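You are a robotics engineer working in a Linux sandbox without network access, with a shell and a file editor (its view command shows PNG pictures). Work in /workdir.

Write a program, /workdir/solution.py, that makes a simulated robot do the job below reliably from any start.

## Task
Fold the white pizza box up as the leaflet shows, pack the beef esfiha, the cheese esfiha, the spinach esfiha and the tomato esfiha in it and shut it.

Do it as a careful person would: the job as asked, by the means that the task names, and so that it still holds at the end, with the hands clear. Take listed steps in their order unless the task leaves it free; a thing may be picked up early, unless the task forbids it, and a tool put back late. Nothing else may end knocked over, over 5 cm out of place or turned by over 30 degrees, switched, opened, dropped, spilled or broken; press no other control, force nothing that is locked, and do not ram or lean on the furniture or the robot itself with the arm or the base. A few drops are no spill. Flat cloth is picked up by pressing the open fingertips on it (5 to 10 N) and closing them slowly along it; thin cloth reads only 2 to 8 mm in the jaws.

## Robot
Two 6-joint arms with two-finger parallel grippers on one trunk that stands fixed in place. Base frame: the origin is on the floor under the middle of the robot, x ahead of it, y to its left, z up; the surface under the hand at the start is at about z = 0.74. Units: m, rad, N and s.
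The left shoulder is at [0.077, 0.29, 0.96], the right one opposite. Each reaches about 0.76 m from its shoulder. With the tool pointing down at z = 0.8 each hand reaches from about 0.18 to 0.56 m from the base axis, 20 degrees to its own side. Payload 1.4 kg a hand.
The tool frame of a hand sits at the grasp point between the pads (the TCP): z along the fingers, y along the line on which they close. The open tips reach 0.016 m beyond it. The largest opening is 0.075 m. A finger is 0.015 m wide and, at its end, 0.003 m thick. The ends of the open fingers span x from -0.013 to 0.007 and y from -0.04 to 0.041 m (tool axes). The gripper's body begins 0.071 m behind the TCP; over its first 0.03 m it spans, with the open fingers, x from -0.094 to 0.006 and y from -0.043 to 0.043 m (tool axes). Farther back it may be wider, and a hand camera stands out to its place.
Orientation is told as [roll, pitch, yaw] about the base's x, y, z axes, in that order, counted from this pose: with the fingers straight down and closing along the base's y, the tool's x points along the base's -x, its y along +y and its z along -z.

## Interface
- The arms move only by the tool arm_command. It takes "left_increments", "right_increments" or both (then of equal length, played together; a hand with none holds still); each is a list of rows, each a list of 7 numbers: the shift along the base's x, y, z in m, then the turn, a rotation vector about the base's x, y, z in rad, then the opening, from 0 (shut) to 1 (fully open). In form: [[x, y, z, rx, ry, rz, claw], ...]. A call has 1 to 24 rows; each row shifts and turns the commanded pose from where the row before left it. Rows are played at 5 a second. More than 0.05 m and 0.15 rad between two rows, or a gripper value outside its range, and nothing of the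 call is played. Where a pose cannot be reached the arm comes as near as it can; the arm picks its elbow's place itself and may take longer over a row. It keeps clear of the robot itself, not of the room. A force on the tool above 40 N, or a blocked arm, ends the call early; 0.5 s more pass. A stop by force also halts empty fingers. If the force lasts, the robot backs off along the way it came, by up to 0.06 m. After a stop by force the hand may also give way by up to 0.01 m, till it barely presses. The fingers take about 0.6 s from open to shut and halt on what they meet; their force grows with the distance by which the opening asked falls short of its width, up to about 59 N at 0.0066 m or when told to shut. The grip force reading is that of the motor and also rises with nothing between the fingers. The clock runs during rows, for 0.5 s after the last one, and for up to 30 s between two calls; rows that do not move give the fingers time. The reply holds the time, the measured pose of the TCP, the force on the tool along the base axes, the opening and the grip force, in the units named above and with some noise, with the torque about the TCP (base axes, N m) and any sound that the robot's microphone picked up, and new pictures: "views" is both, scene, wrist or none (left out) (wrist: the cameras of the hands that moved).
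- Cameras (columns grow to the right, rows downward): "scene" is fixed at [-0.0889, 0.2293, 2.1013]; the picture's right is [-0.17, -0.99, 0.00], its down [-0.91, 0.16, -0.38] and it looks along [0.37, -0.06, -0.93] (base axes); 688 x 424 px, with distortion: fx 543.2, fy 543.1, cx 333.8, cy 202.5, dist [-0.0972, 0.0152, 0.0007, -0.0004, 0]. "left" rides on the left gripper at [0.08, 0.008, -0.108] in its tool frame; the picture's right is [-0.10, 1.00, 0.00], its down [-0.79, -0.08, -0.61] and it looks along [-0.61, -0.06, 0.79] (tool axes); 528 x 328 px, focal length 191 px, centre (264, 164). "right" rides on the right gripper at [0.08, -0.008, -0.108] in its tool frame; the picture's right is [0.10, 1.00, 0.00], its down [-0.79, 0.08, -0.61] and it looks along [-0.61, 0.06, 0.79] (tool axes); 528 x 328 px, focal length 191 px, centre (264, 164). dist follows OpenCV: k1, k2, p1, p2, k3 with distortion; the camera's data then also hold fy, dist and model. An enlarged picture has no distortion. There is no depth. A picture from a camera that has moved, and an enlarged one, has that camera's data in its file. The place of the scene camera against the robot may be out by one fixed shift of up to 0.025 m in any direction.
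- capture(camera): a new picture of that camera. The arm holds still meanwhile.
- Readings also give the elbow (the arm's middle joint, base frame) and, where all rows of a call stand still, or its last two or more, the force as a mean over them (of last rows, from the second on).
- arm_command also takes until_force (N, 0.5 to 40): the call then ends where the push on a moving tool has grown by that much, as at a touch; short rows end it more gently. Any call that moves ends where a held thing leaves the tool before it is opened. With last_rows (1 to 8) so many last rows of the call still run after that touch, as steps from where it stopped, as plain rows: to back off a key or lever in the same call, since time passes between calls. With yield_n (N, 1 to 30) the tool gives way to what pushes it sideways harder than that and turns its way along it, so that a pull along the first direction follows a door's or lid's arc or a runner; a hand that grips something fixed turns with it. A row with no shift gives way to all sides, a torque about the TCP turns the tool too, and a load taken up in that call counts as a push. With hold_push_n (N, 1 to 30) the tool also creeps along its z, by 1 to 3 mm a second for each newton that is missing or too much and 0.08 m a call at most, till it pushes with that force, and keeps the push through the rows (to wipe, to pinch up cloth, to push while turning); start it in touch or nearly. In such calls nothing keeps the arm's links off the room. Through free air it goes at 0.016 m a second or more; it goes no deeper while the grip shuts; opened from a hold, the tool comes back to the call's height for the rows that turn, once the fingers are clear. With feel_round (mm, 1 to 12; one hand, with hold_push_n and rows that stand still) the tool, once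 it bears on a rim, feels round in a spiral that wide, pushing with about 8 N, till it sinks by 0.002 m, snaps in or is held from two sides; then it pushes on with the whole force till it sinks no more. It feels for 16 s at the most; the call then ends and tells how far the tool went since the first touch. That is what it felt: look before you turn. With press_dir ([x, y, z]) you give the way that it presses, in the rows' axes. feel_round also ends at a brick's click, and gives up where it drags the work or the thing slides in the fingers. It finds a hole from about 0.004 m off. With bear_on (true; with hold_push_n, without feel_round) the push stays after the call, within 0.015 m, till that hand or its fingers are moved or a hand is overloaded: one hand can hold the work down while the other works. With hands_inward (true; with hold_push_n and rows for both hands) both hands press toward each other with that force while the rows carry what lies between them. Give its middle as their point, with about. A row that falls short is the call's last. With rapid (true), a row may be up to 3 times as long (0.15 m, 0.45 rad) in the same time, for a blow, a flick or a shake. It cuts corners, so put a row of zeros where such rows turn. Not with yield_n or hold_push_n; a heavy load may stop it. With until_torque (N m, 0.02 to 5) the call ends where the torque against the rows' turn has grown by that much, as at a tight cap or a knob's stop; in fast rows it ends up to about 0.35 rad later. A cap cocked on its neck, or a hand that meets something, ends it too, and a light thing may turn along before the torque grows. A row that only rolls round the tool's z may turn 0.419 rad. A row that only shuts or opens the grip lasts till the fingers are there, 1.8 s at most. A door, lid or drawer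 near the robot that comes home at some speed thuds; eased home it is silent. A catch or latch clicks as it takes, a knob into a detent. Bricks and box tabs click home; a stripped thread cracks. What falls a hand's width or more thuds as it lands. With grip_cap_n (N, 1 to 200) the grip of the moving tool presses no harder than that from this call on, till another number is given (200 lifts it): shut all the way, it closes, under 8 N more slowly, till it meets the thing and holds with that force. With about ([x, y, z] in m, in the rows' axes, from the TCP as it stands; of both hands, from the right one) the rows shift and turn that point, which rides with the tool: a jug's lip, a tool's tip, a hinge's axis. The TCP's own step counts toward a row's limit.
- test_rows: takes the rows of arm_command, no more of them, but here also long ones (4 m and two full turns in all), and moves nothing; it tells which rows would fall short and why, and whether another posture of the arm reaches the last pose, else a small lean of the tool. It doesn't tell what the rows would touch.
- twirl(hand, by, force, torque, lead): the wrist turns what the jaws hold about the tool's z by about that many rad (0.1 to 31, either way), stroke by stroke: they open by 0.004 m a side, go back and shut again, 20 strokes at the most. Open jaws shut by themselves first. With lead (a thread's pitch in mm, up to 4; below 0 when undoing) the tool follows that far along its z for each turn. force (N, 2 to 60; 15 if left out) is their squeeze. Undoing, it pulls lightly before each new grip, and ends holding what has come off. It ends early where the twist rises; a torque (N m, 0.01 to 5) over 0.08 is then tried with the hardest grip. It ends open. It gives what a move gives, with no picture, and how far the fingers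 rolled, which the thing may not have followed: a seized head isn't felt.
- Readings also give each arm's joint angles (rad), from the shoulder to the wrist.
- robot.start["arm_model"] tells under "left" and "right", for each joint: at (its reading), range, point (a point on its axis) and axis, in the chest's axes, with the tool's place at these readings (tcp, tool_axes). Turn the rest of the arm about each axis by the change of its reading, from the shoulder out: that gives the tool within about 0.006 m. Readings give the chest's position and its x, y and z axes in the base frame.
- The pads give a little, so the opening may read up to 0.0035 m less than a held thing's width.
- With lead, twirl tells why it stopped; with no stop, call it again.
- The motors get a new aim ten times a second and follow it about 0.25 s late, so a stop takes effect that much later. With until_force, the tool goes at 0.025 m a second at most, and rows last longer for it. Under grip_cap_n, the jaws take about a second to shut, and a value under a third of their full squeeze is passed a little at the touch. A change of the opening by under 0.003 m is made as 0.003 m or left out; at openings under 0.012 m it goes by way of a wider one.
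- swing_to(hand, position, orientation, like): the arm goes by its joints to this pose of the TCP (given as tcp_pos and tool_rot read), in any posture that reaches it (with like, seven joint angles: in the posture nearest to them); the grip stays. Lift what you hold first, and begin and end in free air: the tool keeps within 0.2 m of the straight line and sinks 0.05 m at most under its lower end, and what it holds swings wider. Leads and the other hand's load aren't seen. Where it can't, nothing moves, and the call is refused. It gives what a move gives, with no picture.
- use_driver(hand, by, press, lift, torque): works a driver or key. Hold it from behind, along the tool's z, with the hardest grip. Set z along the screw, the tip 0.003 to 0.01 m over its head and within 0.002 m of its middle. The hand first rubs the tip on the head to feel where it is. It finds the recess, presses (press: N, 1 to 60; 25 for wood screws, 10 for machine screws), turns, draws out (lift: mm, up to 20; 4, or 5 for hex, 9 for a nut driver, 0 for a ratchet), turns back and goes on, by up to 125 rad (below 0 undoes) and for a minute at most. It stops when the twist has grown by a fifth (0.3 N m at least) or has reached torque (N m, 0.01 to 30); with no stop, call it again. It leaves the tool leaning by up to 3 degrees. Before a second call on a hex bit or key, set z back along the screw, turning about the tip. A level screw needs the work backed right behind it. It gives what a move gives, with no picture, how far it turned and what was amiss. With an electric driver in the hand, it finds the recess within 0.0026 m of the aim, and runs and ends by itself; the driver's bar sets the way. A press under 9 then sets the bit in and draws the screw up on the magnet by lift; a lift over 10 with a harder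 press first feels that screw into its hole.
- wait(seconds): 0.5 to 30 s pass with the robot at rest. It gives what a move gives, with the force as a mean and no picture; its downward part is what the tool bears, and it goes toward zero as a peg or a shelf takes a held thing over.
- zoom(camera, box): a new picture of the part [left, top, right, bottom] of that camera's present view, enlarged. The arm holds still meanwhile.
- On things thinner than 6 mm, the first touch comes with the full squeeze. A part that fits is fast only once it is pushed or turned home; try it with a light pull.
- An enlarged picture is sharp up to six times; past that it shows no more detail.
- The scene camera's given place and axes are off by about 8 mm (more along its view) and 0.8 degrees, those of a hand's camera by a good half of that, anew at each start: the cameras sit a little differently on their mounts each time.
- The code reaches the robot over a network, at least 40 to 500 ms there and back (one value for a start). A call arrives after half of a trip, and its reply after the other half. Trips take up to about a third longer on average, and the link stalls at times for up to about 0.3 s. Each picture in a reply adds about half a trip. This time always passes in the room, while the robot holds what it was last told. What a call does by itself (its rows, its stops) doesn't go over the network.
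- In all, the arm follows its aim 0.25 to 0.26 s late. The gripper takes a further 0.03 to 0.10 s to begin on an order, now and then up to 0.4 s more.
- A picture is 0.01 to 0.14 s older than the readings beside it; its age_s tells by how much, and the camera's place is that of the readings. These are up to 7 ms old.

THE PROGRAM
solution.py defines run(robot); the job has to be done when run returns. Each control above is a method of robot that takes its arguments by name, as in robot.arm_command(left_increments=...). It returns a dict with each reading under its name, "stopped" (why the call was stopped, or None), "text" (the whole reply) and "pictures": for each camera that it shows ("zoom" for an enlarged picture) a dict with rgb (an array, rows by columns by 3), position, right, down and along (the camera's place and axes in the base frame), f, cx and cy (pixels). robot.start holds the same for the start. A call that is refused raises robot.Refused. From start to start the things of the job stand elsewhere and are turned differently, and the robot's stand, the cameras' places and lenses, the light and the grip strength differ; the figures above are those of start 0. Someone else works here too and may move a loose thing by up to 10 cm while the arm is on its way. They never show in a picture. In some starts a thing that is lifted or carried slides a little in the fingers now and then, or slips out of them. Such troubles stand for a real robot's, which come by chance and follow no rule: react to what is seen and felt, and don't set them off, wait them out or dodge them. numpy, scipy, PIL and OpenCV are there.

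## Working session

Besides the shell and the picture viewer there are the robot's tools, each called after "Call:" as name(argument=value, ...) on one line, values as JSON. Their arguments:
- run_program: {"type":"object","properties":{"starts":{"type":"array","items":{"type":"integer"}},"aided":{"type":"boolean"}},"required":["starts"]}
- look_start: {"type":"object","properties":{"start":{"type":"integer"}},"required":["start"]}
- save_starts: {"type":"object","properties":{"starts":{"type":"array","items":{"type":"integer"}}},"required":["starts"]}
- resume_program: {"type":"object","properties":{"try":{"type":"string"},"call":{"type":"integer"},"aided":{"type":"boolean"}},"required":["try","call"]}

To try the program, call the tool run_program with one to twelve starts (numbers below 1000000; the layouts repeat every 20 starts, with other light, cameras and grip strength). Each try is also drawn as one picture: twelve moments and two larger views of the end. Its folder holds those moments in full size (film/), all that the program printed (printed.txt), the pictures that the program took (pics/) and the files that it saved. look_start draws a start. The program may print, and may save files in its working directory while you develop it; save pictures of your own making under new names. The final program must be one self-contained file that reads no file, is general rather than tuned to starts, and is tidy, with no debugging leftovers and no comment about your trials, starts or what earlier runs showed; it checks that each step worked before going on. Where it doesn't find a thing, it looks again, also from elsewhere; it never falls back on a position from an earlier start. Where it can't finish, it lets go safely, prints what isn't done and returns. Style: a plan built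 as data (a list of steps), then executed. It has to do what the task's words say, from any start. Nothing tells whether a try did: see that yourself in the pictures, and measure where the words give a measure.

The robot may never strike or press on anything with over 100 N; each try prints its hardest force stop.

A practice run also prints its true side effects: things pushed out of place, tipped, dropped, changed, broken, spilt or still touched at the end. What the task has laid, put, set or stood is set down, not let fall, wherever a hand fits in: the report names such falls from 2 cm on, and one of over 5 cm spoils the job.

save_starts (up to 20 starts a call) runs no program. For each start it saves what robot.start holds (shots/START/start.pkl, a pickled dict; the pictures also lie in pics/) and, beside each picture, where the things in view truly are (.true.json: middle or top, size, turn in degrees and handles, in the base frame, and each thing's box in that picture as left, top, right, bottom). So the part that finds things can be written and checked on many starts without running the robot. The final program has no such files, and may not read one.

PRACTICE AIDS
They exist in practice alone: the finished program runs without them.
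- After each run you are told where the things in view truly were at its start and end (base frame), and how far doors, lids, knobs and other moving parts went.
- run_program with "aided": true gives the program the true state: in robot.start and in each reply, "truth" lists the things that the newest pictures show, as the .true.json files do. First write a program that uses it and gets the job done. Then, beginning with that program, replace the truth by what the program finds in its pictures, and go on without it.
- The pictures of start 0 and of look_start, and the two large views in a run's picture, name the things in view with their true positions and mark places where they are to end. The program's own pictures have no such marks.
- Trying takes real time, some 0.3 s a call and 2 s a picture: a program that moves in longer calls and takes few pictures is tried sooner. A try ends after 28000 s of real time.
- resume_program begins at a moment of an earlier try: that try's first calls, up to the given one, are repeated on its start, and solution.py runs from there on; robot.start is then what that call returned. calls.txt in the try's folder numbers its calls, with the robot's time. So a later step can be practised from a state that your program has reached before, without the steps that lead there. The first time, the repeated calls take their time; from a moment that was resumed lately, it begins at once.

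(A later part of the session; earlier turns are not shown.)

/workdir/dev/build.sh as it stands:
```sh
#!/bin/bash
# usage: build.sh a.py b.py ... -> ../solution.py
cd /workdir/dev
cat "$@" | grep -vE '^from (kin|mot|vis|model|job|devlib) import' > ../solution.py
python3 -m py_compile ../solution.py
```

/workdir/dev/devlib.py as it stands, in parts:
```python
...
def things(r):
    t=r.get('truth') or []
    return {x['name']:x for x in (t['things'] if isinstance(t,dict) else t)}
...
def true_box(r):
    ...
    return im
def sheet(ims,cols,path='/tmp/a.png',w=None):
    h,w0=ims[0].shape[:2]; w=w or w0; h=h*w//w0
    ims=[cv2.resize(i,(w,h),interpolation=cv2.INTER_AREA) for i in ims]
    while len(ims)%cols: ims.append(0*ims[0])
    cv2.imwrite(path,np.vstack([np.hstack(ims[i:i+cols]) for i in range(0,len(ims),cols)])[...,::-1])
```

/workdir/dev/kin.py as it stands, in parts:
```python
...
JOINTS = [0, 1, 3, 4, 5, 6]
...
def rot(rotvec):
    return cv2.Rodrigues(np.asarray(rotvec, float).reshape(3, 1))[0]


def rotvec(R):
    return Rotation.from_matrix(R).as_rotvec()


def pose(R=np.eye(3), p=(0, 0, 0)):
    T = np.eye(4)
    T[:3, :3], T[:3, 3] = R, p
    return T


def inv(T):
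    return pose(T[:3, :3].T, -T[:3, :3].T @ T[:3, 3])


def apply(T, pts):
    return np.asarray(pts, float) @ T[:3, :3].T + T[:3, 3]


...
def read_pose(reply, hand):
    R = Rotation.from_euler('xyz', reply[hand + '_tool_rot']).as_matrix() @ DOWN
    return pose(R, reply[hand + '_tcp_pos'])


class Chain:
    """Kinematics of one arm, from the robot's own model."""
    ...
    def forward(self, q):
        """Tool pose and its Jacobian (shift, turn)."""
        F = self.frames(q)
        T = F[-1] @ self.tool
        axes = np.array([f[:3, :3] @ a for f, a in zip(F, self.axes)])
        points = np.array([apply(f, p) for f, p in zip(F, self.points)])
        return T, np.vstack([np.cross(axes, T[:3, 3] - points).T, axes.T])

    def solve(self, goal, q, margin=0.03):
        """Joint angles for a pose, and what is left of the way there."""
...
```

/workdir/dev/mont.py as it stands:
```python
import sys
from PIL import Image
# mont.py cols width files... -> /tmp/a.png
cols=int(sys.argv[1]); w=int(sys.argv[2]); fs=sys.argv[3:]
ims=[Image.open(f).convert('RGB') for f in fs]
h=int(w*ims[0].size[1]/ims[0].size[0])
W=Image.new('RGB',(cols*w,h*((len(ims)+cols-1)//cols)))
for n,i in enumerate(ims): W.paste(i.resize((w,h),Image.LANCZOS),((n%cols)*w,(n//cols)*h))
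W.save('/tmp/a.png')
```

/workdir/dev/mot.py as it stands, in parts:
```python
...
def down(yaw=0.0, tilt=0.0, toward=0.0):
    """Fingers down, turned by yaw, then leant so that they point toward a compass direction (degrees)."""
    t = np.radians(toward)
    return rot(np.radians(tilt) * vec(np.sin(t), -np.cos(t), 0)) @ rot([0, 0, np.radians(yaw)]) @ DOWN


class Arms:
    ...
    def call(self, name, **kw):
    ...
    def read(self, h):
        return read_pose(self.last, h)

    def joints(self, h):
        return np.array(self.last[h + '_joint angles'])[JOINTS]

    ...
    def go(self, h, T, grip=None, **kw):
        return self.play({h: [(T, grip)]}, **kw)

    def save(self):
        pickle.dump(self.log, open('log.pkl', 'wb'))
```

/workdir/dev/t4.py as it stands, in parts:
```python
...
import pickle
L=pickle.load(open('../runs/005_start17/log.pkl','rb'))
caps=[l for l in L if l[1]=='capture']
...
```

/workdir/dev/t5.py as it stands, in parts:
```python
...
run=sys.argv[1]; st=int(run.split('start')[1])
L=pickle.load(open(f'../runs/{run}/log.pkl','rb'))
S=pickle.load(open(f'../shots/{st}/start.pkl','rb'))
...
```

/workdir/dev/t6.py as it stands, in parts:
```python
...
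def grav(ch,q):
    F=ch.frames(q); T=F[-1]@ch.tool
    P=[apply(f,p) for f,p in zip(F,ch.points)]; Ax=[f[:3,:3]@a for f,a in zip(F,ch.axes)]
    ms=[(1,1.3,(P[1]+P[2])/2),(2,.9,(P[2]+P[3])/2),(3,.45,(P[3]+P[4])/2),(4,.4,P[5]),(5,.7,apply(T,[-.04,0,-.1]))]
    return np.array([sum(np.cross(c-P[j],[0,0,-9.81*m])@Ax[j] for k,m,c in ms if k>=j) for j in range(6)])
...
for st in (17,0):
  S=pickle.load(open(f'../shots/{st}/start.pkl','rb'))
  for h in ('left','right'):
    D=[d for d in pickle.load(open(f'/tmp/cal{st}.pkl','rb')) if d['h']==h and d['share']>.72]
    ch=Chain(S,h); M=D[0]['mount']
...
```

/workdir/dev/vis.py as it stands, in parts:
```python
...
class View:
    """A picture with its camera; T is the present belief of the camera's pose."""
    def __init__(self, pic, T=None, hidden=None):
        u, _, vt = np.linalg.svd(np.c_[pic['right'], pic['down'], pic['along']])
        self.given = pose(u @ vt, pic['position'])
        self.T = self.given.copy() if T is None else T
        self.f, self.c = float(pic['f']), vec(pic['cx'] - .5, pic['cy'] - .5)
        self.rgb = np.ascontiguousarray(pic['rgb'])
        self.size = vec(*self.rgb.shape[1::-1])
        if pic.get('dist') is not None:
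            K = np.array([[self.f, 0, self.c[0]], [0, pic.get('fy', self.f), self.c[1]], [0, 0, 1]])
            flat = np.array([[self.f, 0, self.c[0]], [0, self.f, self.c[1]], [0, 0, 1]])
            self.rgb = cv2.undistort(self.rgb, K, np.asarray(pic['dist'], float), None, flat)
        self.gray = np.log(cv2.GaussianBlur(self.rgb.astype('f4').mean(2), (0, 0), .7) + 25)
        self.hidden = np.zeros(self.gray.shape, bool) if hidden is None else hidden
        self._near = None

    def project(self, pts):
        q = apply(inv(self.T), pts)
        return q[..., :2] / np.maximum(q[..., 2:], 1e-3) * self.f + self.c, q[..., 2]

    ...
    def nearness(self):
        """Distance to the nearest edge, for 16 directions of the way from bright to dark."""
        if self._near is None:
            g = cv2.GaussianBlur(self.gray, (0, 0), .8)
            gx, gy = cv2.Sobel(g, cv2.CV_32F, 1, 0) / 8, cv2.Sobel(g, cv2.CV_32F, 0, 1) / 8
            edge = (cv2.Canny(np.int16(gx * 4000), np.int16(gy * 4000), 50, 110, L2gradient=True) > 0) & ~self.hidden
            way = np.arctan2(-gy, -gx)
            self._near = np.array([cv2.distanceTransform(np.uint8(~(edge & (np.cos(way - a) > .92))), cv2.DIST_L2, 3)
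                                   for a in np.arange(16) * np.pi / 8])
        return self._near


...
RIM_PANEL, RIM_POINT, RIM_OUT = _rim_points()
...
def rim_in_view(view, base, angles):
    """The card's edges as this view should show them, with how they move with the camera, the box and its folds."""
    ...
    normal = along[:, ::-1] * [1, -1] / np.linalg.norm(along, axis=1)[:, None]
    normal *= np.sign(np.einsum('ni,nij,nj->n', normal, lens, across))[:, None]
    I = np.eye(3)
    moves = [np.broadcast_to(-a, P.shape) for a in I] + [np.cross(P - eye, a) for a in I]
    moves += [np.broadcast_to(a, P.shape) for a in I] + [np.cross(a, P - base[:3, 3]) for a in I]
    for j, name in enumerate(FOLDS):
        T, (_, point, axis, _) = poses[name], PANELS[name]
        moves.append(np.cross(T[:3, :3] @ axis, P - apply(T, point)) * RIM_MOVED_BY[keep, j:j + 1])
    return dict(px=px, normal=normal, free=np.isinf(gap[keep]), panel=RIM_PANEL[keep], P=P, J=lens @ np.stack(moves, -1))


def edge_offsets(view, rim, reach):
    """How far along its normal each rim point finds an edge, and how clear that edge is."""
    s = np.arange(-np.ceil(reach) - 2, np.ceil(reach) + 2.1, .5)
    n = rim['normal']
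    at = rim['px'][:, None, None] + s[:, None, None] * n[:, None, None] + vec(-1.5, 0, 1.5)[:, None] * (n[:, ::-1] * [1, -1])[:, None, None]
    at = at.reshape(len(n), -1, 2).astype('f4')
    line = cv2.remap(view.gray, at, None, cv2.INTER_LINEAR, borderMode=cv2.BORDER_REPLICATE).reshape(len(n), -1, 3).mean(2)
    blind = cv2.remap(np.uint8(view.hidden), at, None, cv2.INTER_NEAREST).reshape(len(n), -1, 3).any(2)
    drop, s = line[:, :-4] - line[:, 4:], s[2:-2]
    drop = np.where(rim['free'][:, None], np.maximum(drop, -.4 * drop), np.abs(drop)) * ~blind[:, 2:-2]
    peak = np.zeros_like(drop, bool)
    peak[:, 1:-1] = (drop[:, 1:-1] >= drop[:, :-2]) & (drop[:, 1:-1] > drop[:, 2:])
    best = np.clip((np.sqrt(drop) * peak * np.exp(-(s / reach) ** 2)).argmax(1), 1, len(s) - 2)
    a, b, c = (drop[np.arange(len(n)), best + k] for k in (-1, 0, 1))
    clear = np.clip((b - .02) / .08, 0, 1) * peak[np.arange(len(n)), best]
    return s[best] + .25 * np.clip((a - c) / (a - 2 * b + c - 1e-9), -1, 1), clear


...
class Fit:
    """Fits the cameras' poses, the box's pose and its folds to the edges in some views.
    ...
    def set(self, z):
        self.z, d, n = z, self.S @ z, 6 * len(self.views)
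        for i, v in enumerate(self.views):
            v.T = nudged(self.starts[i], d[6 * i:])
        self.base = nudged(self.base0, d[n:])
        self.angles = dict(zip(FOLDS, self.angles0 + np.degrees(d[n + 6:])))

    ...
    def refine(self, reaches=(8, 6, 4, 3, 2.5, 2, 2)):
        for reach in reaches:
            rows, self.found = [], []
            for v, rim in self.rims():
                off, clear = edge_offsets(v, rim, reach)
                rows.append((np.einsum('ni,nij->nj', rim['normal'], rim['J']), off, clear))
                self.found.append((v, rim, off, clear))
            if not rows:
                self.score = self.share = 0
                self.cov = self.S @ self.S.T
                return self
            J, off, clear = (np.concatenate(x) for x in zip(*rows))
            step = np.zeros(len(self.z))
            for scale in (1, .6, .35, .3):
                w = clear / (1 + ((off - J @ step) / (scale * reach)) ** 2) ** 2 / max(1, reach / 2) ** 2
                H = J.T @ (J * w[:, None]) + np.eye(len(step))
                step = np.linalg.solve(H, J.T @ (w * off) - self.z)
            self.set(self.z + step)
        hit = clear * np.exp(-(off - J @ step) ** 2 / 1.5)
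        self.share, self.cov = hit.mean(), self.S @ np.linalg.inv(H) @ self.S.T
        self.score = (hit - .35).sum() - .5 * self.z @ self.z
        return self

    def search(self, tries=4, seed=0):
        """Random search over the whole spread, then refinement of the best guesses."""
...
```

```bash
cd /workdir/dev; cat > t7.py <<'E'
exec(open('t6.py').read().split('fig=[]')[0])
img=np.full((4*230,6*260,3),255,'u1')
row=0
for st in (17,0):
  S=pickle.load(open(f'../shots/{st}/start.pkl','rb'))
  for h in ('left','right'):
    D=[d for d in pickle.load(open(f'/tmp/cal{st}.pkl','rb')) if d['h']==h and d['share']>.72]
    ch=Chain(S,h); M=D[0]['mount']
    Q=[];DQ=[];SG=[];G=[]
    for d in D:
        T,J=ch.forward(d['q']); Tt=d['T']@inv(M); Tr=d['read']
        dq=np.linalg.solve(J,np.r_[(Tt-Tr)[:3,3],rotvec(Tt[:3,:3]@Tr[:3,:3].T)])
        Q.append(d['q']);DQ.append(np.degrees(dq));SG.append(np.sign(d['q']-d['qprev']));G.append(grav(ch,d['q']))
        if st==17 and h=='right' and len(Q)<9: print(d['q'],DQ[-1],G[-1],np.round((T-Tr)[:3,3]*1000,1))
    Q,DQ,SG=map(np.array,(Q,DQ,SG))
    for j in range(6):
        o=np.array([j*260+130,row*230+115])
        cv2.rectangle(img,tuple(o-[128,113]),tuple(o+[128,113]),(0,0,0))
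        cv2.putText(img,'%d %s j%d q%.1f m%.1f'%(st,h,j,Q[:,j].mean(),DQ[:,j].mean()),tuple(o-[120,95]),0,.45,(0,0,0))
        for q,e,s in zip(Q[:,j],DQ[:,j],SG[:,j]):
            cv2.circle(img,tuple(np.int32(o+[(q-Q[:,j].mean())*90,-(e-DQ[:,j].mean())*30])),3,(0,0,255) if s>0 else (255,0,0),-1)
    row+=1
cv2.imwrite('/tmp/a.png',img)
E
python3 t7.py | head -c 3000
```

```text
[ 0.75  1.05  0.74  0.86  1.12 -0.63] [-2.06  1.57 -0.77  6.4  -1.18 -4.67] [ 0.   12.67  5.7   0.75  0.22 -0.  ] [ 0.6 -0.2  0.8]
[ 0.74  0.85  1.31  0.52  1.75 -0.3 ] [-1.63  1.1  -1.22  4.62 -1.57 -4.33] [ 0.   11.43  5.38  0.74 -0.1   0.01] [ 0.3 -0.1  0.2]
[0.76 1.05 0.85 0.79 1.72 0.57] [-1.02  1.27 -1.62  5.04 -0.74 -3.61] [ 0.   12.63  5.66  0.73 -0.07 -0.  ] [-0.1 -0.1  0.2]
[0.68 1.   0.72 1.19 1.31 0.76] [-1.    2.57 -4.45  6.86 -0.43 -3.8 ] [ 0.   12.1   5.34  0.41  0.17 -0.01] [ 0.3 -0.1 -0.1]
[ 0.84  0.91  1.18  1.    1.57 -0.25] [-2.11  1.37 -2.53  5.79 -0.64 -4.57] [ 0.   11.25  4.89  0.14 -0.01  0.  ] [0.1 0.1 0.1]
[ 0.79  0.4   1.71  0.72  1.72 -0.17] [-1.9   1.   -1.02  4.45 -1.13 -4.58] [ 0.    8.38  5.26  0.53 -0.09  0.01] [ 0.2 -0.1  0.2]
[0.61 1.05 0.66 1.23 1.26 0.  ] [-1.27  2.8  -1.29  7.35 -0.54 -3.88] [ 0.   12.26  5.28  0.35  0.17 -0.01] [ 0.5 -0.   0.4]
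[ 0.83  0.87  1.22  0.94  1.25 -0.39] [-2.16  1.4  -2.18  6.06 -0.48 -4.83] [ 0.   11.13  5.    0.24  0.18 -0.01] [ 0.4 -0.2  0.8]
```

View /tmp/a.png

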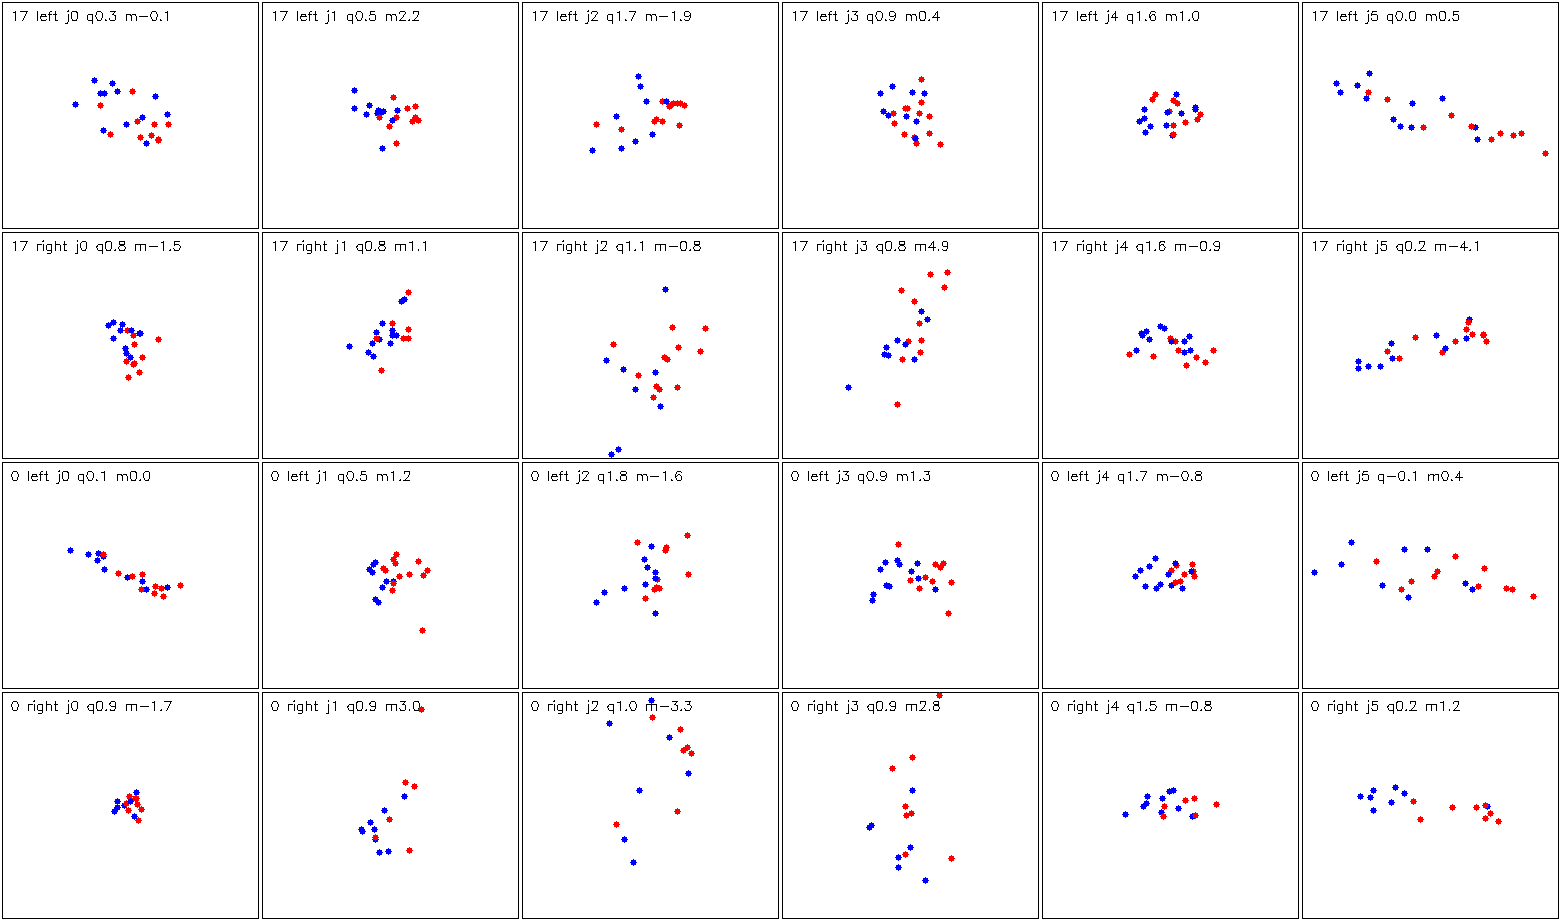

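```bash
cd /workdir/dev; cat > t8.py <<'E'
exec(open('t6.py').read().split('fig=[]')[0])
for st in (17,0):
  S=pickle.load(open(f'../shots/{st}/start.pkl','rb'))
  for h in ('right',):
    D=[d for d in pickle.load(open(f'/tmp/cal{st}.pkl','rb')) if d['h']==h]
    ch=Chain(S,h); M=D[0]['mount']
    for d in D:
        Tt=d['T']@inv(M); Tr=d['read']
        print('%.2f'%d['share'],d['q'],'| tcp',np.round((Tt-Tr)[:3,3]*1000),'rot',np.round(np.degrees(rotvec(Tt[:3,:3]@Tr[:3,:3].T)),1),'sd',np.round(np.sqrt(np.diag(d['cov']))[:3]*1000,1),'%.2f'%d['open'])
    break
E
python3 t8.py | head -c 5000
```

```text
0.91 [ 0.75  1.05  0.74  0.86  1.12 -0.63] | tcp [ -2. -29. -19.] rot [-4.2  3.2  2.2] sd [0.8 0.5 0.4] 0.07
0.79 [ 0.74  0.85  1.31  0.52  1.75 -0.3 ] | tcp [ -2. -20.  -9.] rot [-3.9  3.6  2.9] sd [0.9 0.3 0.7] 0.07
0.94 [0.76 1.05 0.85 0.79 1.72 0.57] | tcp [ -6. -20. -10.] rot [-4.2  3.2  2.5] sd [1.1 0.6 0.8] 0.07
0.95 [0.68 1.   0.72 1.19 1.31 0.76] | tcp [ -5. -17.  -4.] rot [-2.8  2.9  2.7] sd [1.2 0.7 0.8] 0.00
0.77 [ 0.84  0.91  1.18  1.    1.57 -0.25] | tcp [  4. -22.   2.] rot [-3.2  3.4  2.5] sd [1.  0.4 0.7] 0.07
0.70 [ 0.87  0.8   1.16  0.64  1.91 -0.39] | tcp [  2. -22. -12.] rot [-4.7  3.   2.5] sd [1.1 0.5 0.8] 0.07
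0.84 [ 0.79  0.4   1.71  0.72  1.72 -0.17] | tcp [ -1. -20.  -4.] rot [-3.9  3.4  2.8] sd [0.7 0.5 1.3] 0.07
0.93 [0.61 1.05 0.66 1.23 1.26 0.  ] | tcp [-16. -26. -18.] rot [-4.5  6.2  2.5] sd [0.9 0.3 0.5] 0.00
0.87 [ 0.83  0.87  1.22  0.94  1.25 -0.39] | tcp [  4. -23.  -1.] rot [-2.8  2.5  2.4] sd [0.8 0.3 0.5] 0.07
0.91 [0.93 0.67 1.4  0.55 1.39 0.31] | tcp [  2. -25. -12.] rot [-4.3  1.9  2.4] sd [0.6 0.4 0.6] 0.07
0.93 [0.9  1.26 0.4  0.98 1.96 0.24] | tcp [-14. -34. -30.] rot [-7.8  5.6  2.7] sd [1.1 0.6 1.2] 0.07
0.95 [0.89 0.87 1.02 0.76 1.79 0.44] | tcp [ -2. -19. -11.] rot [-4.9  2.8  2.8] sd [1.4 1.1 1.4] 0.00
0.91 [0.81 0.76 1.25 0.93 1.78 0.76] | tcp [ -4. -17.  -5.] rot [-4.   3.6  2.7] sd [0.8 0.7 1.1] 0.07
0.89 [0.55 0.7  1.46 0.68 1.46 0.61] | tcp [ -6. -14.  -5.] rot [-2.7  3.   2.3] sd [1.6 0.4 1. ] 0.07
0.89 [ 0.77  0.87  1.26  0.72  1.19 -0.63] | tcp [  6. -25.  -5.] rot [-2.9  2.6  2.1] sd [0.6 0.3 0.2] 0.07
0.95 [0.71 0.73 1.34 0.57 1.62 0.64] | tcp [ -7. -16. -11.] rot [-4.   2.9  2.8] sd [1.6 0.8 1.2] 0.00
0.90 [1.1  0.75 1.31 0.67 2.05 0.33] | tcp [  1. -23. -10.] rot [-5.8  2.3  2.6] sd [0.4 0.4 0.6] 0.07
0.85 [ 0.74  0.99  0.98  0.91  1.58 -0.26] | tcp [ -0. -23.  -2.] rot [-3.4  3.3  2.3] sd [0.8 0.3 0.4] 0.07
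0.91 [0.84 0.97 0.79 1.04 1.33 0.79] | tcp [  0. -21.  -7.] rot [-3.8  2.6  2.4] sd [0.7 0.7 0.6] 0.07
0.90 [ 0.89  0.6   1.47  0.86  1.66 -0.52] | tcp [  5. -23.  -3.] rot [-3.7  3.   2.5] sd [1.1 0.7 1. ] 0.00
0.96 [0.61 0.7  1.21 0.93 1.5  0.59] | tcp [ -7. -14.  -5.] rot [-2.9  2.9  2.6] sd [2.1 0.6 1.3] 0.07
0.82 [0.82 0.65 1.76 0.13 1.85 0.57] | tcp [ -5. -18. -15.] rot [-4.7  3.   2.6] sd [1.  0.4 0.6] 0.07
0.63 [ 0.89  1.01  1.02  0.67  1.82 -0.15] | tcp [  8.  -9. -10.] rot [-0.5  2.4 -2. ] sd [0.8 0.2 0.5] 0.07
0.65 [ 0.99  1.13  0.55  0.95  1.97 -0.27] | tcp [  7.  -7. -13.] rot [-0.4  2.  -1.6] sd [1.1 0.4 0.8] 0.07
0.78 [1.02 0.61 1.39 0.86 1.79 0.06] | tcp [ 10. -10. -11.] rot [-1.3  2.2 -2.5] sd [0.8 0.5 1.1] 0.07
0.86 [ 0.99  1.29  0.37  1.28  1.28 -0.21] | tcp [  1. -15. -20.] rot [-4.3  3.6 -2.7] sd [0.7 0.3 0.4] 0.00
0.83 [1.05 1.1  0.61 0.89 1.47 0.42] | tcp [ 12. -11. -14.] rot [-1.9  2.6 -2.2] sd [0.8 0.5 0.6] 0.07
0.88 [0.97 1.15 0.53 1.31 1.81 0.93] | tcp [ 11. -14. -11.] rot [-1.1  1.8 -2.6] sd [1.1 0.6 0.9] 0.07
0.86 [0.75 0.77 1.32 0.73 1.53 0.81] | tcp [  8. -12. -12.] rot [-1.   2.2 -2.8] sd [1.6 0.6 1. ] 0.07
0.83 [ 0.92  1.11  0.79  0.89  1.24 -0.47] | tcp [  6.  -9. -11.] rot [-2.2  3.  -2.6] sd [0.6 0.3 0.3] 0.00
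0.91 [0.86 0.91 1.01 0.73 1.71 0.78] | tcp [  9. -12. -13.] rot [-0.8  2.  -2. ] sd [1.6 0.6 1.2] 0.07
0.76 [ 0.89  1.28  0.42  1.19  1.63 -0.12] | tcp [  7. -10.  -9.] rot [-1.   2.3 -2.9] sd [0.7 0.2 0.3] 0.07
0.70 [ 1.07  0.87  1.    1.06  1.71 -0.34] | tcp [  5.  -8. -14.] rot [-1.7  2.1 -2.6] sd [1.1 0.3 0.8] 0.07
0.92 [0.79 0.82 0.99 1.02 1.57 0.78] | tcp [  7. -11. -13.] rot [-1.   2.  -2.5] sd [2.1 0.7 1.4] 0.00
0.67 [0.99 0.82 1.44 0.34 1.96 0.72] | tcp [ 11. -14. -14.] rot [-0.4  2.6 -1.6] sd [0.9 0.4 0.5] 0.07
0.77 [ 0.93  0.72  1.41  0.88  1.45 -0.61] | tcp [ 5. -8. -8.] rot [-1.8  2.5 -2.8] sd [1.1 0.3 0.8] 0.07
0.85 [ 1.01  0.62  1.44  0.41  1.46 -0.02] | tcp [  9.  -8. -13.] rot [-1.6  2.9 -1.9] sd [0.9 0.4 0.7] 0.07
0.91 [0.78 0.77 1.19 0.8  1.45 0.68] | tcp [  8. -10. -12.] rot [-0.9  2.4 -2.4] sd [1.4 0.4 1.1] 0.00
0.84 [0.91 0.76 1.35 0.42 1.28 0.83] | tcp [ 11. -11. -14.] rot [-1.9  2.9 -2. ] sd [0.7 0.4 0.5] 0.07
0.86 [ 0.99  1.21  0.7   0.81  2.05 -0.47] | tcp [  9.  -9. -15.] rot [-0.8  1.6 -2.1] sd [0.9 0.3 0.6] 0.07
0.70 [ 1.15  1.14  0.84  0.58  1.93 -0.31] | tcp [ 11.  -9. -14.] rot [-1.3  2.4 -1.4] sd [0.6 0.2 0.4] 0.07
0.81 [ 0.93  0.86  1.28  0.66  1.04 -0.49] | tcp [ 7. -8. -8.] rot [-2.6  3.4 -2.3] sd [0.7 0.4 0.4] 0.00
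0.70 [ 0.98  0.52  1.74  0.47  1.7  -0.2 ] | tcp [  9.  -9. -11.] rot [-1.   2.9 -2.2] sd [0.8 0.5 0.9] 0.07
0.75 [ 0.98  0.93  0.86  0.81  1.81 -0.26] | tcp [  8.  -8. -12.] rot [-0.8  2.3 -2. ] sd [1.2 0.4 0.6] 0.07
```

```bash
cd /workdir/dev; cat > e3.py <<'E'
def run(robot):
    A=Arms(robot)
    B=true_box(robot.start)
    A.go('left',pose(down(40),[0.2,0.62,1.0]))
    h='right'; ch=A.chain[h]
    G=pose(down(80,15,70),apply(B,[0,-.1,.13]))
    q0,e=ch.solve(G,A.joints(h),.15); print(q0,e)
    for j,amp in ((0,.16),(1,.16),(2,.2),(3,.3),(4,.3)):
        for t in (0,.33,.67,1,.67,.33,0,-.33,-.67,-1,-.67,-.33):
            q=q0.copy(); q[j]+=amp*t
            A.go(h,ch.forward(q)[0]); A.call('wait',seconds=.5); A.call('capture',camera=h)
    A.save()
E
./build.sh kin.py mot.py model.py vis.py devlib.py e3.py
```

```text
(no output)
```

Call:
run_program(starts=[17], aided=true)

```text
start 17: the program ran to its end; ended at 122 s after 181 calls; force stops 0; side effects: none; picture: runs/006_start17/film.png
truly, at the start (base frame, m): white pizza box middle [0.381, 0.153, 0.741], turned 14.0 degrees; beef esfiha middle [0.253, -0.211, 0.752], turned -97.0 degrees; white pizza box inside top [0.381, 0.155, 0.743], turned 14.0 degrees; cheese esfiha middle [0.327, -0.163, 0.752], turned -27.0 degrees; spinach esfiha middle [0.388, -0.227, 0.752], turned 43.0 degrees; tomato esfiha middle [0.462, -0.179, 0.752], turned 113.0 degrees; esfiha tray middle [0.358, -0.195, 0.744], turned -97.0 degrees; white pizza box left side middle [0.269, 0.125, 0.741], turned to 0.0 degrees (shut 90.0, open 0.0); white pizza box left front ear middle [0.299, 0.006, 0.741], turned to -0.0 degrees (shut 90.0, open 0.0); white pizza box front wall middle [0.41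, 0.036, 0.741], turned to -0.0 degrees (shut 90.0, open 0.0); white pizza box wall top middle [0.417, 0.009, 0.741], turned to -0.0 degrees (shut 90.0, open 0.0); white pizza box inner wall middle [0.424, -0.017, 0.741], turned to 0.0 degrees (shut 90.0, open 0.0); white pizza box left back ear middle [0.24, 0.242, 0.741], turned to 0.0 degrees (shut 90.0, open 0.0); white pizza box back wall middle [0.352, 0.27, 0.741], turned to -0.0 degrees (shut 90.0, open 0.0); white pizza box right side middle [0.494, 0.181, 0.741], turned to 0.0 degrees (shut 90.0, open 0.0); white pizza box right front ear middle [0.523, 0.062, 0.741], turned to -0.0 degrees (shut 90.0, open 0.0)
truly, at the end (base frame, m): white pizza box middle [0.381, 0.153, 0.741], turned 14.0 degrees; beef esfiha middle [0.253, -0.211, 0.752], turned -97.0 degrees; white pizza box inside top [0.381, 0.155, 0.743], turned 14.0 degrees; cheese esfiha middle [0.327, -0.163, 0.752], turned -27.0 degrees; spinach esfiha middle [0.388, -0.227, 0.752], turned 43.0 degrees; tomato esfiha middle [0.462, -0.179, 0.752], turned 113.0 degrees; white pizza box front wall middle [0.41, 0.036, 0.741], turned to -0.0 degrees (shut 90.0, open 0.0); white pizza box wall top middle [0.417, 0.009, 0.741], turned to -0.0 degrees (shut 90.0, open 0.0); white pizza box inner wall middle [0.424, -0.017, 0.741], turned to 0.0 degrees (shut 90.0, open 0.0); white pizza box left front ear middle [0.299, 0.006, 0.741], turned to -0.0 degrees (shut 90.0, open 0.0); white pizza box right front ear middle [0.523, 0.062, 0.741], turned to -0.0 degrees (shut 90.0, open 0.0); white pizza box left side middle [0.269, 0.125, 0.741], turned to 0.0 degrees (shut 90.0, open 0.0); white pizza box right side middle [0.494, 0.181, 0.741], turned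 to 0.0 degrees (shut 90.0, open 0.0); white pizza box back wall middle [0.352, 0.27, 0.741], turned to -0.0 degrees (shut 90.0, open 0.0); pizza box leaflet middle [0.651, -0.056, 0.873], turned -91.0 degrees; white pizza box left back ear middle [0.24, 0.242, 0.741], turned to 0.0 degrees (shut 90.0, open 0.0)
truly, parts that move: white pizza box left side turns from 90 (shut) to 0 (open) degrees: 0 at the start, 0 to 0 on the way, 0 at the end; white pizza box left front ear turns from 90 (shut) to 0 (open) degrees: -0 at the start, -0 to -0 on the way, -0 at the end; white pizza box front wall turns from 90 (shut) to 0 (open) degrees: -0 at the start, -0 to -0 on the way, -0 at the end; white pizza box wall top turns from 90 (shut) to 0 (open) degrees: -0 at the start, -0 to -0 on the way, -0 at the end; white pizza box inner wall turns from 90 (shut) to 0 (open) degrees: 0 at the start, 0 to 0 on the way, 0 at the end; white pizza box left back ear turns from 90 (shut) to 0 (open) degrees: 0 at the start, 0 to 0 on the way, 0 at the end; white pizza box back wall turns from 90 (shut) to 0 (open) degrees: -0 at the start, -0 to -0 on the way, -0 at the end; white pizza box right side turns from 90 (shut) to 0 (open) degrees: 0 at the start, 0 to 0 on the way, 0 at the end
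[ 0.81386508  0.87325529  0.99500471  1.03209663  1.46793109 -0.56995716] 1.0205937989533287e-05
```

```bash
cd /workdir/dev; cat > t9.py <<'E'
from devlib import *
import pickle,sys,time,collections
np.set_printoptions(linewidth=200,suppress=True,precision=2)
st=17
L=pickle.load(open(f'../runs/006_start17/log.pkl','rb'))
S=pickle.load(open(f'../shots/{st}/start.pkl','rb'))
B=next(true_box(l[3]) for l in L if true_box(l[3]) is not None and len(things(l[3]))>10)
rows=[]
for i,l in enumerate(L):
    if l[1]!='capture': continue
    h=l[2]['camera']; r=L[i-1][3]
    q=np.array(r[h+'_joint angles'])[JOINTS]; ch=Chain(S,h)
    T,J=ch.forward(q)
    v=View(l[5][h]); v.hidden[215:,110:420]=True; v.hidden[140:,170:360]=v.rgb[140:,170:360].max(2)<50
    Jc=J.copy(); Jc[:3]+=np.cross(J[3:].T,v.T[:3,3]-T[:3,3]).T
    sp=np.c_[Jc*np.radians([1.5,1.5,1.5,2.5,2.5,2.5]),np.diag([.004]*3+[.01]*3)]
    f=Fit([v],[sp],B,np.zeros(6),{},{}).search(2)
    mount=inv(read_pose(r,h))@v.given
    Tt=v.T@inv(mount); Tr=read_pose(r,h)
    e=np.r_[(Tt-Tr)[:3,3],rotvec(Tt[:3,:3]@Tr[:3,:3].T)]
    rows.append(np.r_[q,np.degrees(np.linalg.solve(J,e)),e[:3]*1000,f.share])
rows=np.array(rows); np.save('/tmp/sw.npy',rows)
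img=np.full((2*260,5*300,3),255,'u1')
cols=[(0,0,255),(0,160,0),(255,0,0),(0,160,255),(200,0,200),(0,0,0)]
for j in range(5):
    R=rows[j*12:j*12+12]
    for row,(sl,sc) in enumerate(((slice(6,12),50),(slice(12,15),12))):
        o=np.array([j*300+150,row*260+130]); cv2.rectangle(img,tuple(o-[148,128]),tuple(o+[148,128]),(0,0,0))
        E=R[:,sl]-rows[0,sl]
        for k in range(E.shape[1]):
            cv2.polylines(img,[np.int32(o+np.c_[(R[:,j]-R[0,j])*450,-E[:,k]*sc])],False,cols[k],2)
print(rows[0],rows[:,-1].min())
cv2.imwrite('/tmp/a.png',img)
E
python3 t9.py | head -c 2000
```

```text
[  0.81   0.87   0.99   1.03   1.47  -0.57  -2.13   1.4   -2.13   5.81  -0.92  -4.54   2.86 -24.24  -3.73   0.92] 0.7048434632780658
```

View /tmp/a.png

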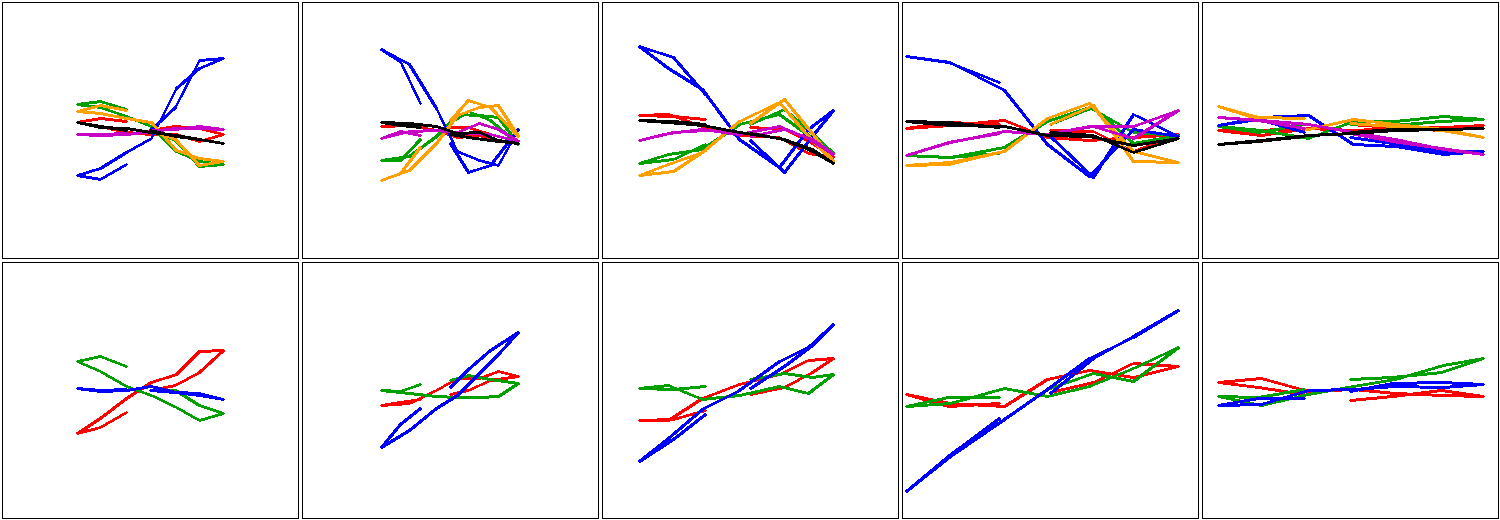

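```bash
cd /workdir/dev; python3 - <<'E'
s=open('vis.py').read()
s=s.replace("self.gray = np.log(cv2.GaussianBlur(self.rgb.astype('f4').mean(2), (0, 0), .7) + 25)","self.gray = cv2.GaussianBlur(self.rgb.astype('f4').mean(2), (0, 0), .7) + 25")
s=s.replace("g = cv2.GaussianBlur(self.gray, (0, 0), .8)","g = np.log(cv2.GaussianBlur(self.gray, (0, 0), .8))")
s=s.replace("drop, s = line[:, :-4] - line[:, 4:], s[2:-2]","drop, s = (line[:, :-4] - line[:, 4:]) / line.mean(1, keepdims=True), s[2:-2]")
s=s.replace("panel=RIM_PANEL[keep], P=P,","panel=RIM_PANEL[keep], P=P, idx=np.flatnonzero(keep), out=np.einsum('nij,nj->ni', lens, out),")
open('vis.py','w').write(s)
E
cat > ba.py <<'E'
from devlib import *
import pickle,sys,os
np.set_printoptions(linewidth=200,suppress=True,precision=2)
out=[]
for run in ('005_start17','005_start0','006_start17'):
  st=int(run.split('start')[1])
  L=pickle.load(open(f'../runs/{run}/log.pkl','rb')); S=pickle.load(open(f'../shots/{st}/start.pkl','rb'))
  B=next(true_box(l[3]) for l in L if true_box(l[3]) is not None and len(things(l[3]))>10)
  for i,l in enumerate(L):
    if l[1]!='capture' or (run[2]=='6' and i%2): continue
    h=l[2]['camera']; r=L[i-1][3]
    q=np.array(r[h+'_joint angles'])[JOINTS]; ch=Chain(S,h)
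    T,J=ch.forward(q)
    v=View(l[5][h]); v.hidden[215:,110:420]=True; v.hidden[140:,170:360]=v.rgb[140:,170:360].max(2)<50
    Jc=J.copy(); Jc[:3]+=np.cross(J[3:].T,v.T[:3,3]-T[:3,3]).T
    sp=np.c_[Jc*np.radians([1.5,1.5,1.5,2.5,2.5,2.5]),np.diag([.004]*3+[.01]*3)]
    f=Fit([v],[sp],B,np.zeros(6),{},{}).search(2)
    rim=rim_in_view(v,B,{}); off,clear=edge_offsets(v,rim,2)
    out.append(dict(run=run,st=st,h=h,q=q,rim=rim,off=off,clear=clear,T=v.T,given=v.given,read=read_pose(r,h),c=v.c,f=v.f,share=f.share,i=i,force=r[h+'_force']))
pickle.dump(out,open('/tmp/ba.pkl','wb'))
E
python3 ba.py; cat > ba2.py <<'E'
from devlib import *
import pickle
np.set_printoptions(linewidth=200,suppress=True,precision=2)
D=pickle.load(open('/tmp/ba.pkl','rb'))
# group = straight edge (mirror-symmetric)
keys=[]
for n,p,o in zip(RIM_PANEL,RIM_POINT,RIM_OUT):
    s=1 if p[0]>=0 else -1
    keys.append((n.rstrip('NF'),round(o[0]*s,2)+0.,round(o[1],2)+0.,round(1000*(p@o),1)))
G=sorted(set(keys)); gi=np.array([G.index(k) for k in keys]); ng=len(G)
cams=sorted({(d['st'],d['h']) for d in D}); P=ng+5*len(cams)
x=np.zeros(P)
for it in range(6):
    H=np.diag([1/.7**2]*ng+[1/.01**2,1/.01**2,1/1.**2,1/2.**2,1/2.**2]*len(cams)); b=np.zeros(P); rs=[]
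    for d in D:
        r=d['rim']; n=r['normal']; Jc=np.einsum('ni,nij->nj',n,r['J'][:,:,:6]); A=np.zeros((len(n),P))
        A[np.arange(len(n)),gi[r['idx']]]=(n*r['out']).sum(1)/1000
        k=ng+5*cams.index((d['st'],d['h'])); rel=r['px']-d['c']
        A[:,k]=(n*rel).sum(1); A[:,k+1]=(n*rel).sum(1)*(rel**2).sum(1)/d['f']**2; A[:,k+2]=1; A[:,k+3:k+5]=n
        e=d['off']-A@x-Jc@d.get('dx',np.zeros(6)); w=d['clear']/(1+(e/.5)**2)**2/.4**2
        Hc=Jc.T@(Jc*w[:,None])+np.eye(6)*1e3; K=np.linalg.solve(Hc,(Jc*w[:,None]).T)
        d['dx']=K@(d['off']-A@x); A2=A-Jc@(K@A); y=d['off']-Jc@(K@d['off'])
        H+=A2.T@(A2*w[:,None]); b+=A2.T@(w*y); rs.append(e[d['clear']>.5])
    x=np.linalg.solve(H,b); print('med |res|',np.median(np.abs(np.concatenate(rs))).round(3),end=' ')
sd=np.sqrt(np.diag(np.linalg.inv(H)))
print()
for g,v,s in zip(G,x,sd): print(g[0],'%.2f %.2f %.1f: %+.2f (%.2f)'%(*g[1:],v,s),end=' | ')
print()
for i,c in enumerate(cams): print(c,'f%% %.2f k1 %.4f bias %.2f c'%(x[ng+5*i]*100,x[ng+5*i+1],x[ng+5*i+2]),x[ng+5*i+3:ng+5*i+5])
E
python3 ba2.py | head -c 4000
```

```text
med |res| 0.136 med |res| 0.281 med |res| 0.304 med |res| 0.25 med |res| 0.146 med |res| 0.154 
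back 0.00 1.00 144.7: -0.01 (0.23) | back 1.00 0.00 91.0: -0.51 (0.09) | base -1.00 0.00 -68.3: +0.16 (0.08) | base 0.00 -1.00 87.7: -0.46 (0.22) | base 0.00 1.00 -92.3: +1.01 (0.23) | base 1.00 0.00 31.7: +0.78 (0.06) | base 1.00 0.00 91.5: -1.26 (0.13) | bear -1.00 0.00 -94.3: -0.10 (0.13) | bear 0.00 1.00 148.0: +0.41 (0.21) | bear 0.89 0.45 180.1: +0.64 (0.16) | bear 1.00 0.00 137.0: +0.69 (0.12) | fear -1.00 0.00 -94.3: -0.15 (0.10) | fear 0.00 -1.00 152.6: +0.07 (0.25) | fear 0.89 -0.46 182.7: +0.38 (0.19) | fear 1.00 0.00 137.0: +0.41 (0.12) | flap 0.00 1.00 366.7: -0.19 (0.33) | flap 0.96 0.28 170.2: +0.24 (0.15) | front 0.00 -1.00 144.5: -0.01 (0.25) | front 1.00 0.00 92.4: -0.78 (0.11) | inner 0.00 -1.00 197.0: +0.10 (0.27) | inner 0.00 -1.00 200.0: +0.04 (0.28) | inner 1.00 -0.06 96.8: +0.78 (0.09) | lid 0.00 1.00 327.5: -0.35 (0.32) | lid 1.00 0.00 87.0: +0.32 (0.10) | side 1.00 0.00 139.2: +0.24 (0.12) | top 1.00 0.00 88.3: +0.48 (0.09) | wing 0.18 -0.98 -132.3: +0.40 (0.23) | wing 0.36 0.93 329.7: +0.34 (0.29) | wing 0.55 -0.84 -75.1: +0.30 (0.18) | wing 0.76 -0.65 -23.3: +0.43 (0.14) | wing 0.83 -0.56 -0.8: +0.71 (0.13) | wing 0.89 -0.46 23.4: +0.60 (0.11) | wing 1.00 0.00 126.6: +0.51 (0.11) | 
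(0, 'left') f% -0.47 k1 -0.0013 bias -0.46 c [ 0.18 -1.35]
(0, 'right') f% 0.53 k1 0.0012 bias -0.80 c [-0.03 -0.32]
(17, 'left') f% -0.09 k1 -0.0003 bias -0.28 c [-0.03 -0.76]
(17, 'right') f% 0.53 k1 0.0001 bias -0.69 c [-0.19 -0.  ]
```

```bash
cd /workdir/dev
cat > e4.py <<'E'
def run(robot):
    A=Arms(robot)
    B=true_box(robot.start)
    A.go('left',pose(down(14),apply(B,[-.03,.05,.035])))
    for g in (1,.5,0):
        A.go('left',A.aim['left'],g); A.call('wait',seconds=1); A.call('zoom',camera='left',box=[170,110,358,227])
    A.call('zoom',camera='left',box=[220,115,308,170])
    A.go('left',pose(down(14),apply(B,[-.11,-.1,.035])),1)
    A.call('zoom',camera='left',box=[100,40,364,204])
    A.go('left',pose(down(-76,-35,-76+180),apply(B,[0,-.23,.03])),1)
    A.go('left',pose(down(14,0,14),apply(B,[0,.2,.15])),1)
    A.go('left',pose(down(40),[0.2,0.62,1.0]))
    for R in (down(90,88,90),rot([0,np.pi/2,0])@down(90,88,90)):
        G=pose(R,[.40,.15,.86]); print(A.chain['right'].solve(G,A.joints('right')))
        A.go('right',pose(R,[.40,.1,.95]),.5)
        r=A.go('right',G,.5,views='scene')
        v=View(r['pictures']['scene']); px=v.project(A.read('right')[:3,3]+[0,-.05,0])[0]
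        A.call('zoom',camera='scene',box=[int(px[0]-65),int(px[1]-45),int(px[0]+65),int(px[1]+45)])
    A.save()
E
./build.sh kin.py mot.py model.py vis.py devlib.py e4.py
```

```text
(no output)
```

Call:
run_program(starts=[17], aided=true)

```text
start 17: the program ran to its end; ended at 32 s after 22 calls; force stops 0; side effects: none; picture: runs/007_start17/film.png
truly, at the start (base frame, m): white pizza box middle [0.381, 0.153, 0.741], turned 14.0 degrees; beef esfiha middle [0.253, -0.211, 0.752], turned -97.0 degrees; white pizza box inside top [0.381, 0.155, 0.743], turned 14.0 degrees; cheese esfiha middle [0.327, -0.163, 0.752], turned -27.0 degrees; spinach esfiha middle [0.388, -0.227, 0.752], turned 43.0 degrees; tomato esfiha middle [0.462, -0.179, 0.752], turned 113.0 degrees; esfiha tray middle [0.358, -0.195, 0.744], turned -97.0 degrees; white pizza box left side middle [0.269, 0.125, 0.741], turned to 0.0 degrees (shut 90.0, open 0.0); white pizza box left front ear middle [0.299, 0.006, 0.741], turned to -0.0 degrees (shut 90.0, open 0.0); white pizza box front wall middle [0.41, 0.036, 0.741], turned to -0.0 degrees (shut 90.0, open 0.0); white pizza box wall top middle [0.417, 0.009, 0.741], turned to -0.0 degrees (shut 90.0, open 0.0); white pizza box inner wall middle [0.424, -0.017, 0.741], turned to 0.0 degrees (shut 90.0, open 0.0); white pizza box left back ear middle [0.24, 0.242, 0.741], turned to 0.0 degrees (shut 90.0, open 0.0); white pizza box back wall middle [0.352, 0.27, 0.741], turned to -0.0 degrees (shut 90.0, open 0.0); white pizza box right side middle [0.494, 0.181, 0.741], turned to 0.0 degrees (shut 90.0, open 0.0); white pizza box right front ear middle [0.523, 0.062, 0.741], turned to -0.0 degrees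 (shut 90.0, open 0.0)
truly, at the end (base frame, m): white pizza box middle [0.381, 0.153, 0.741], turned 14.0 degrees; beef esfiha middle [0.253, -0.211, 0.752], turned -97.0 degrees; white pizza box inside top [0.381, 0.155, 0.743], turned 14.0 degrees; cheese esfiha middle [0.327, -0.163, 0.752], turned -27.0 degrees; spinach esfiha middle [0.388, -0.227, 0.752], turned 43.0 degrees; tomato esfiha middle [0.462, -0.179, 0.752], turned 113.0 degrees; white pizza box right side middle [0.494, 0.181, 0.741], turned to 0.0 degrees (shut 90.0, open 0.0); white pizza box front wall middle [0.41, 0.036, 0.741], turned to -0.0 degrees (shut 90.0, open 0.0); white pizza box right front ear middle [0.523, 0.062, 0.741], turned to -0.0 degrees (shut 90.0, open 0.0); white pizza box wall top middle [0.417, 0.009, 0.741], turned to -0.0 degrees (shut 90.0, open 0.0); white pizza box back wall middle [0.352, 0.27, 0.741], turned to -0.0 degrees (shut 90.0, open 0.0); white pizza box left side middle [0.269, 0.125, 0.741], turned to 0.0 degrees (shut 90.0, open 0.0); white pizza box right back ear middle [0.465, 0.298, 0.741], turned to 0.0 degrees (shut 90.0, open 0.0); white pizza box inner wall middle [0.424, -0.017, 0.741], turned to 0.0 degrees (shut 90.0, open 0.0); white pizza box left front ear middle [0.299, 0.006, 0.741], turned to -0.0 degrees (shut 90.0, open 0.0); white pizza box left back ear middle [0.24, 0.242, 0.741], turned to 0.0 degrees (shut 90.0, open 0.0)
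truly, parts that move: white pizza box left side turns from 90 (shut) to 0 (open) degrees: 0 at the start, 0 to 0 on the way, 0 at the end; white pizza box left front ear turns from 90 (shut) to 0 (open) degrees: -0 at the start, -0 to -0 on the way, -0 at the end; white pizza box front wall turns from 90 (shut) to 0 (open) degrees: -0 at the start, -0 to -0 on the way, -0 at the end; white pizza box wall top turns from 90 (shut) to 0 (open) degrees: -0 at the start, -0 to -0 on the way, -0 at the end; white pizza box inner wall turns from 90 (shut) to 0 (open) degrees: 0 at the start, 0 to 0 on the way, 0 at the end; white pizza box left back ear turns from 90 (shut) to 0 (open) degrees: 0 at the start, 0 to 0 on the way, 0 at the end; white pizza box back wall turns from 90 (shut) to 0 (open) degrees: -0 at the start, -0 to -0 on the way, -0 at the end; white pizza box right side turns from 90 (shut) to 0 (open) degrees: 0 at the start, 0 to 0 on the way, 0 at the end
(array([ 0.69874054,  0.90842374,  1.87726949, -1.16067121,  0.69945153,
       -0.04154788]), np.float64(1.0423499127005689e-05))
(array([ 0.63225674,  1.1615274 ,  1.59934022, -1.18994587,  0.59722775,
        1.57064197]), np.float64(3.588116795453766e-05))
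```

```bash
cd /workdir/runs/007*/pics; python3 ../../../dev/mont.py 3 600 *zoom.png; cat $(ls *zoom.json | tail -1)
```

```text
{"position": [0.153, -0.0054, 1.7429], "right": [0.0811, -0.9967, 0.0], "down": [-0.9864, -0.0803, -0.1437], "along": [0.1432, 0.0117, -0.9896], "f": 2195.6, "cx": 552.8, "cy": 519.6, "age_s": 0.085}
```

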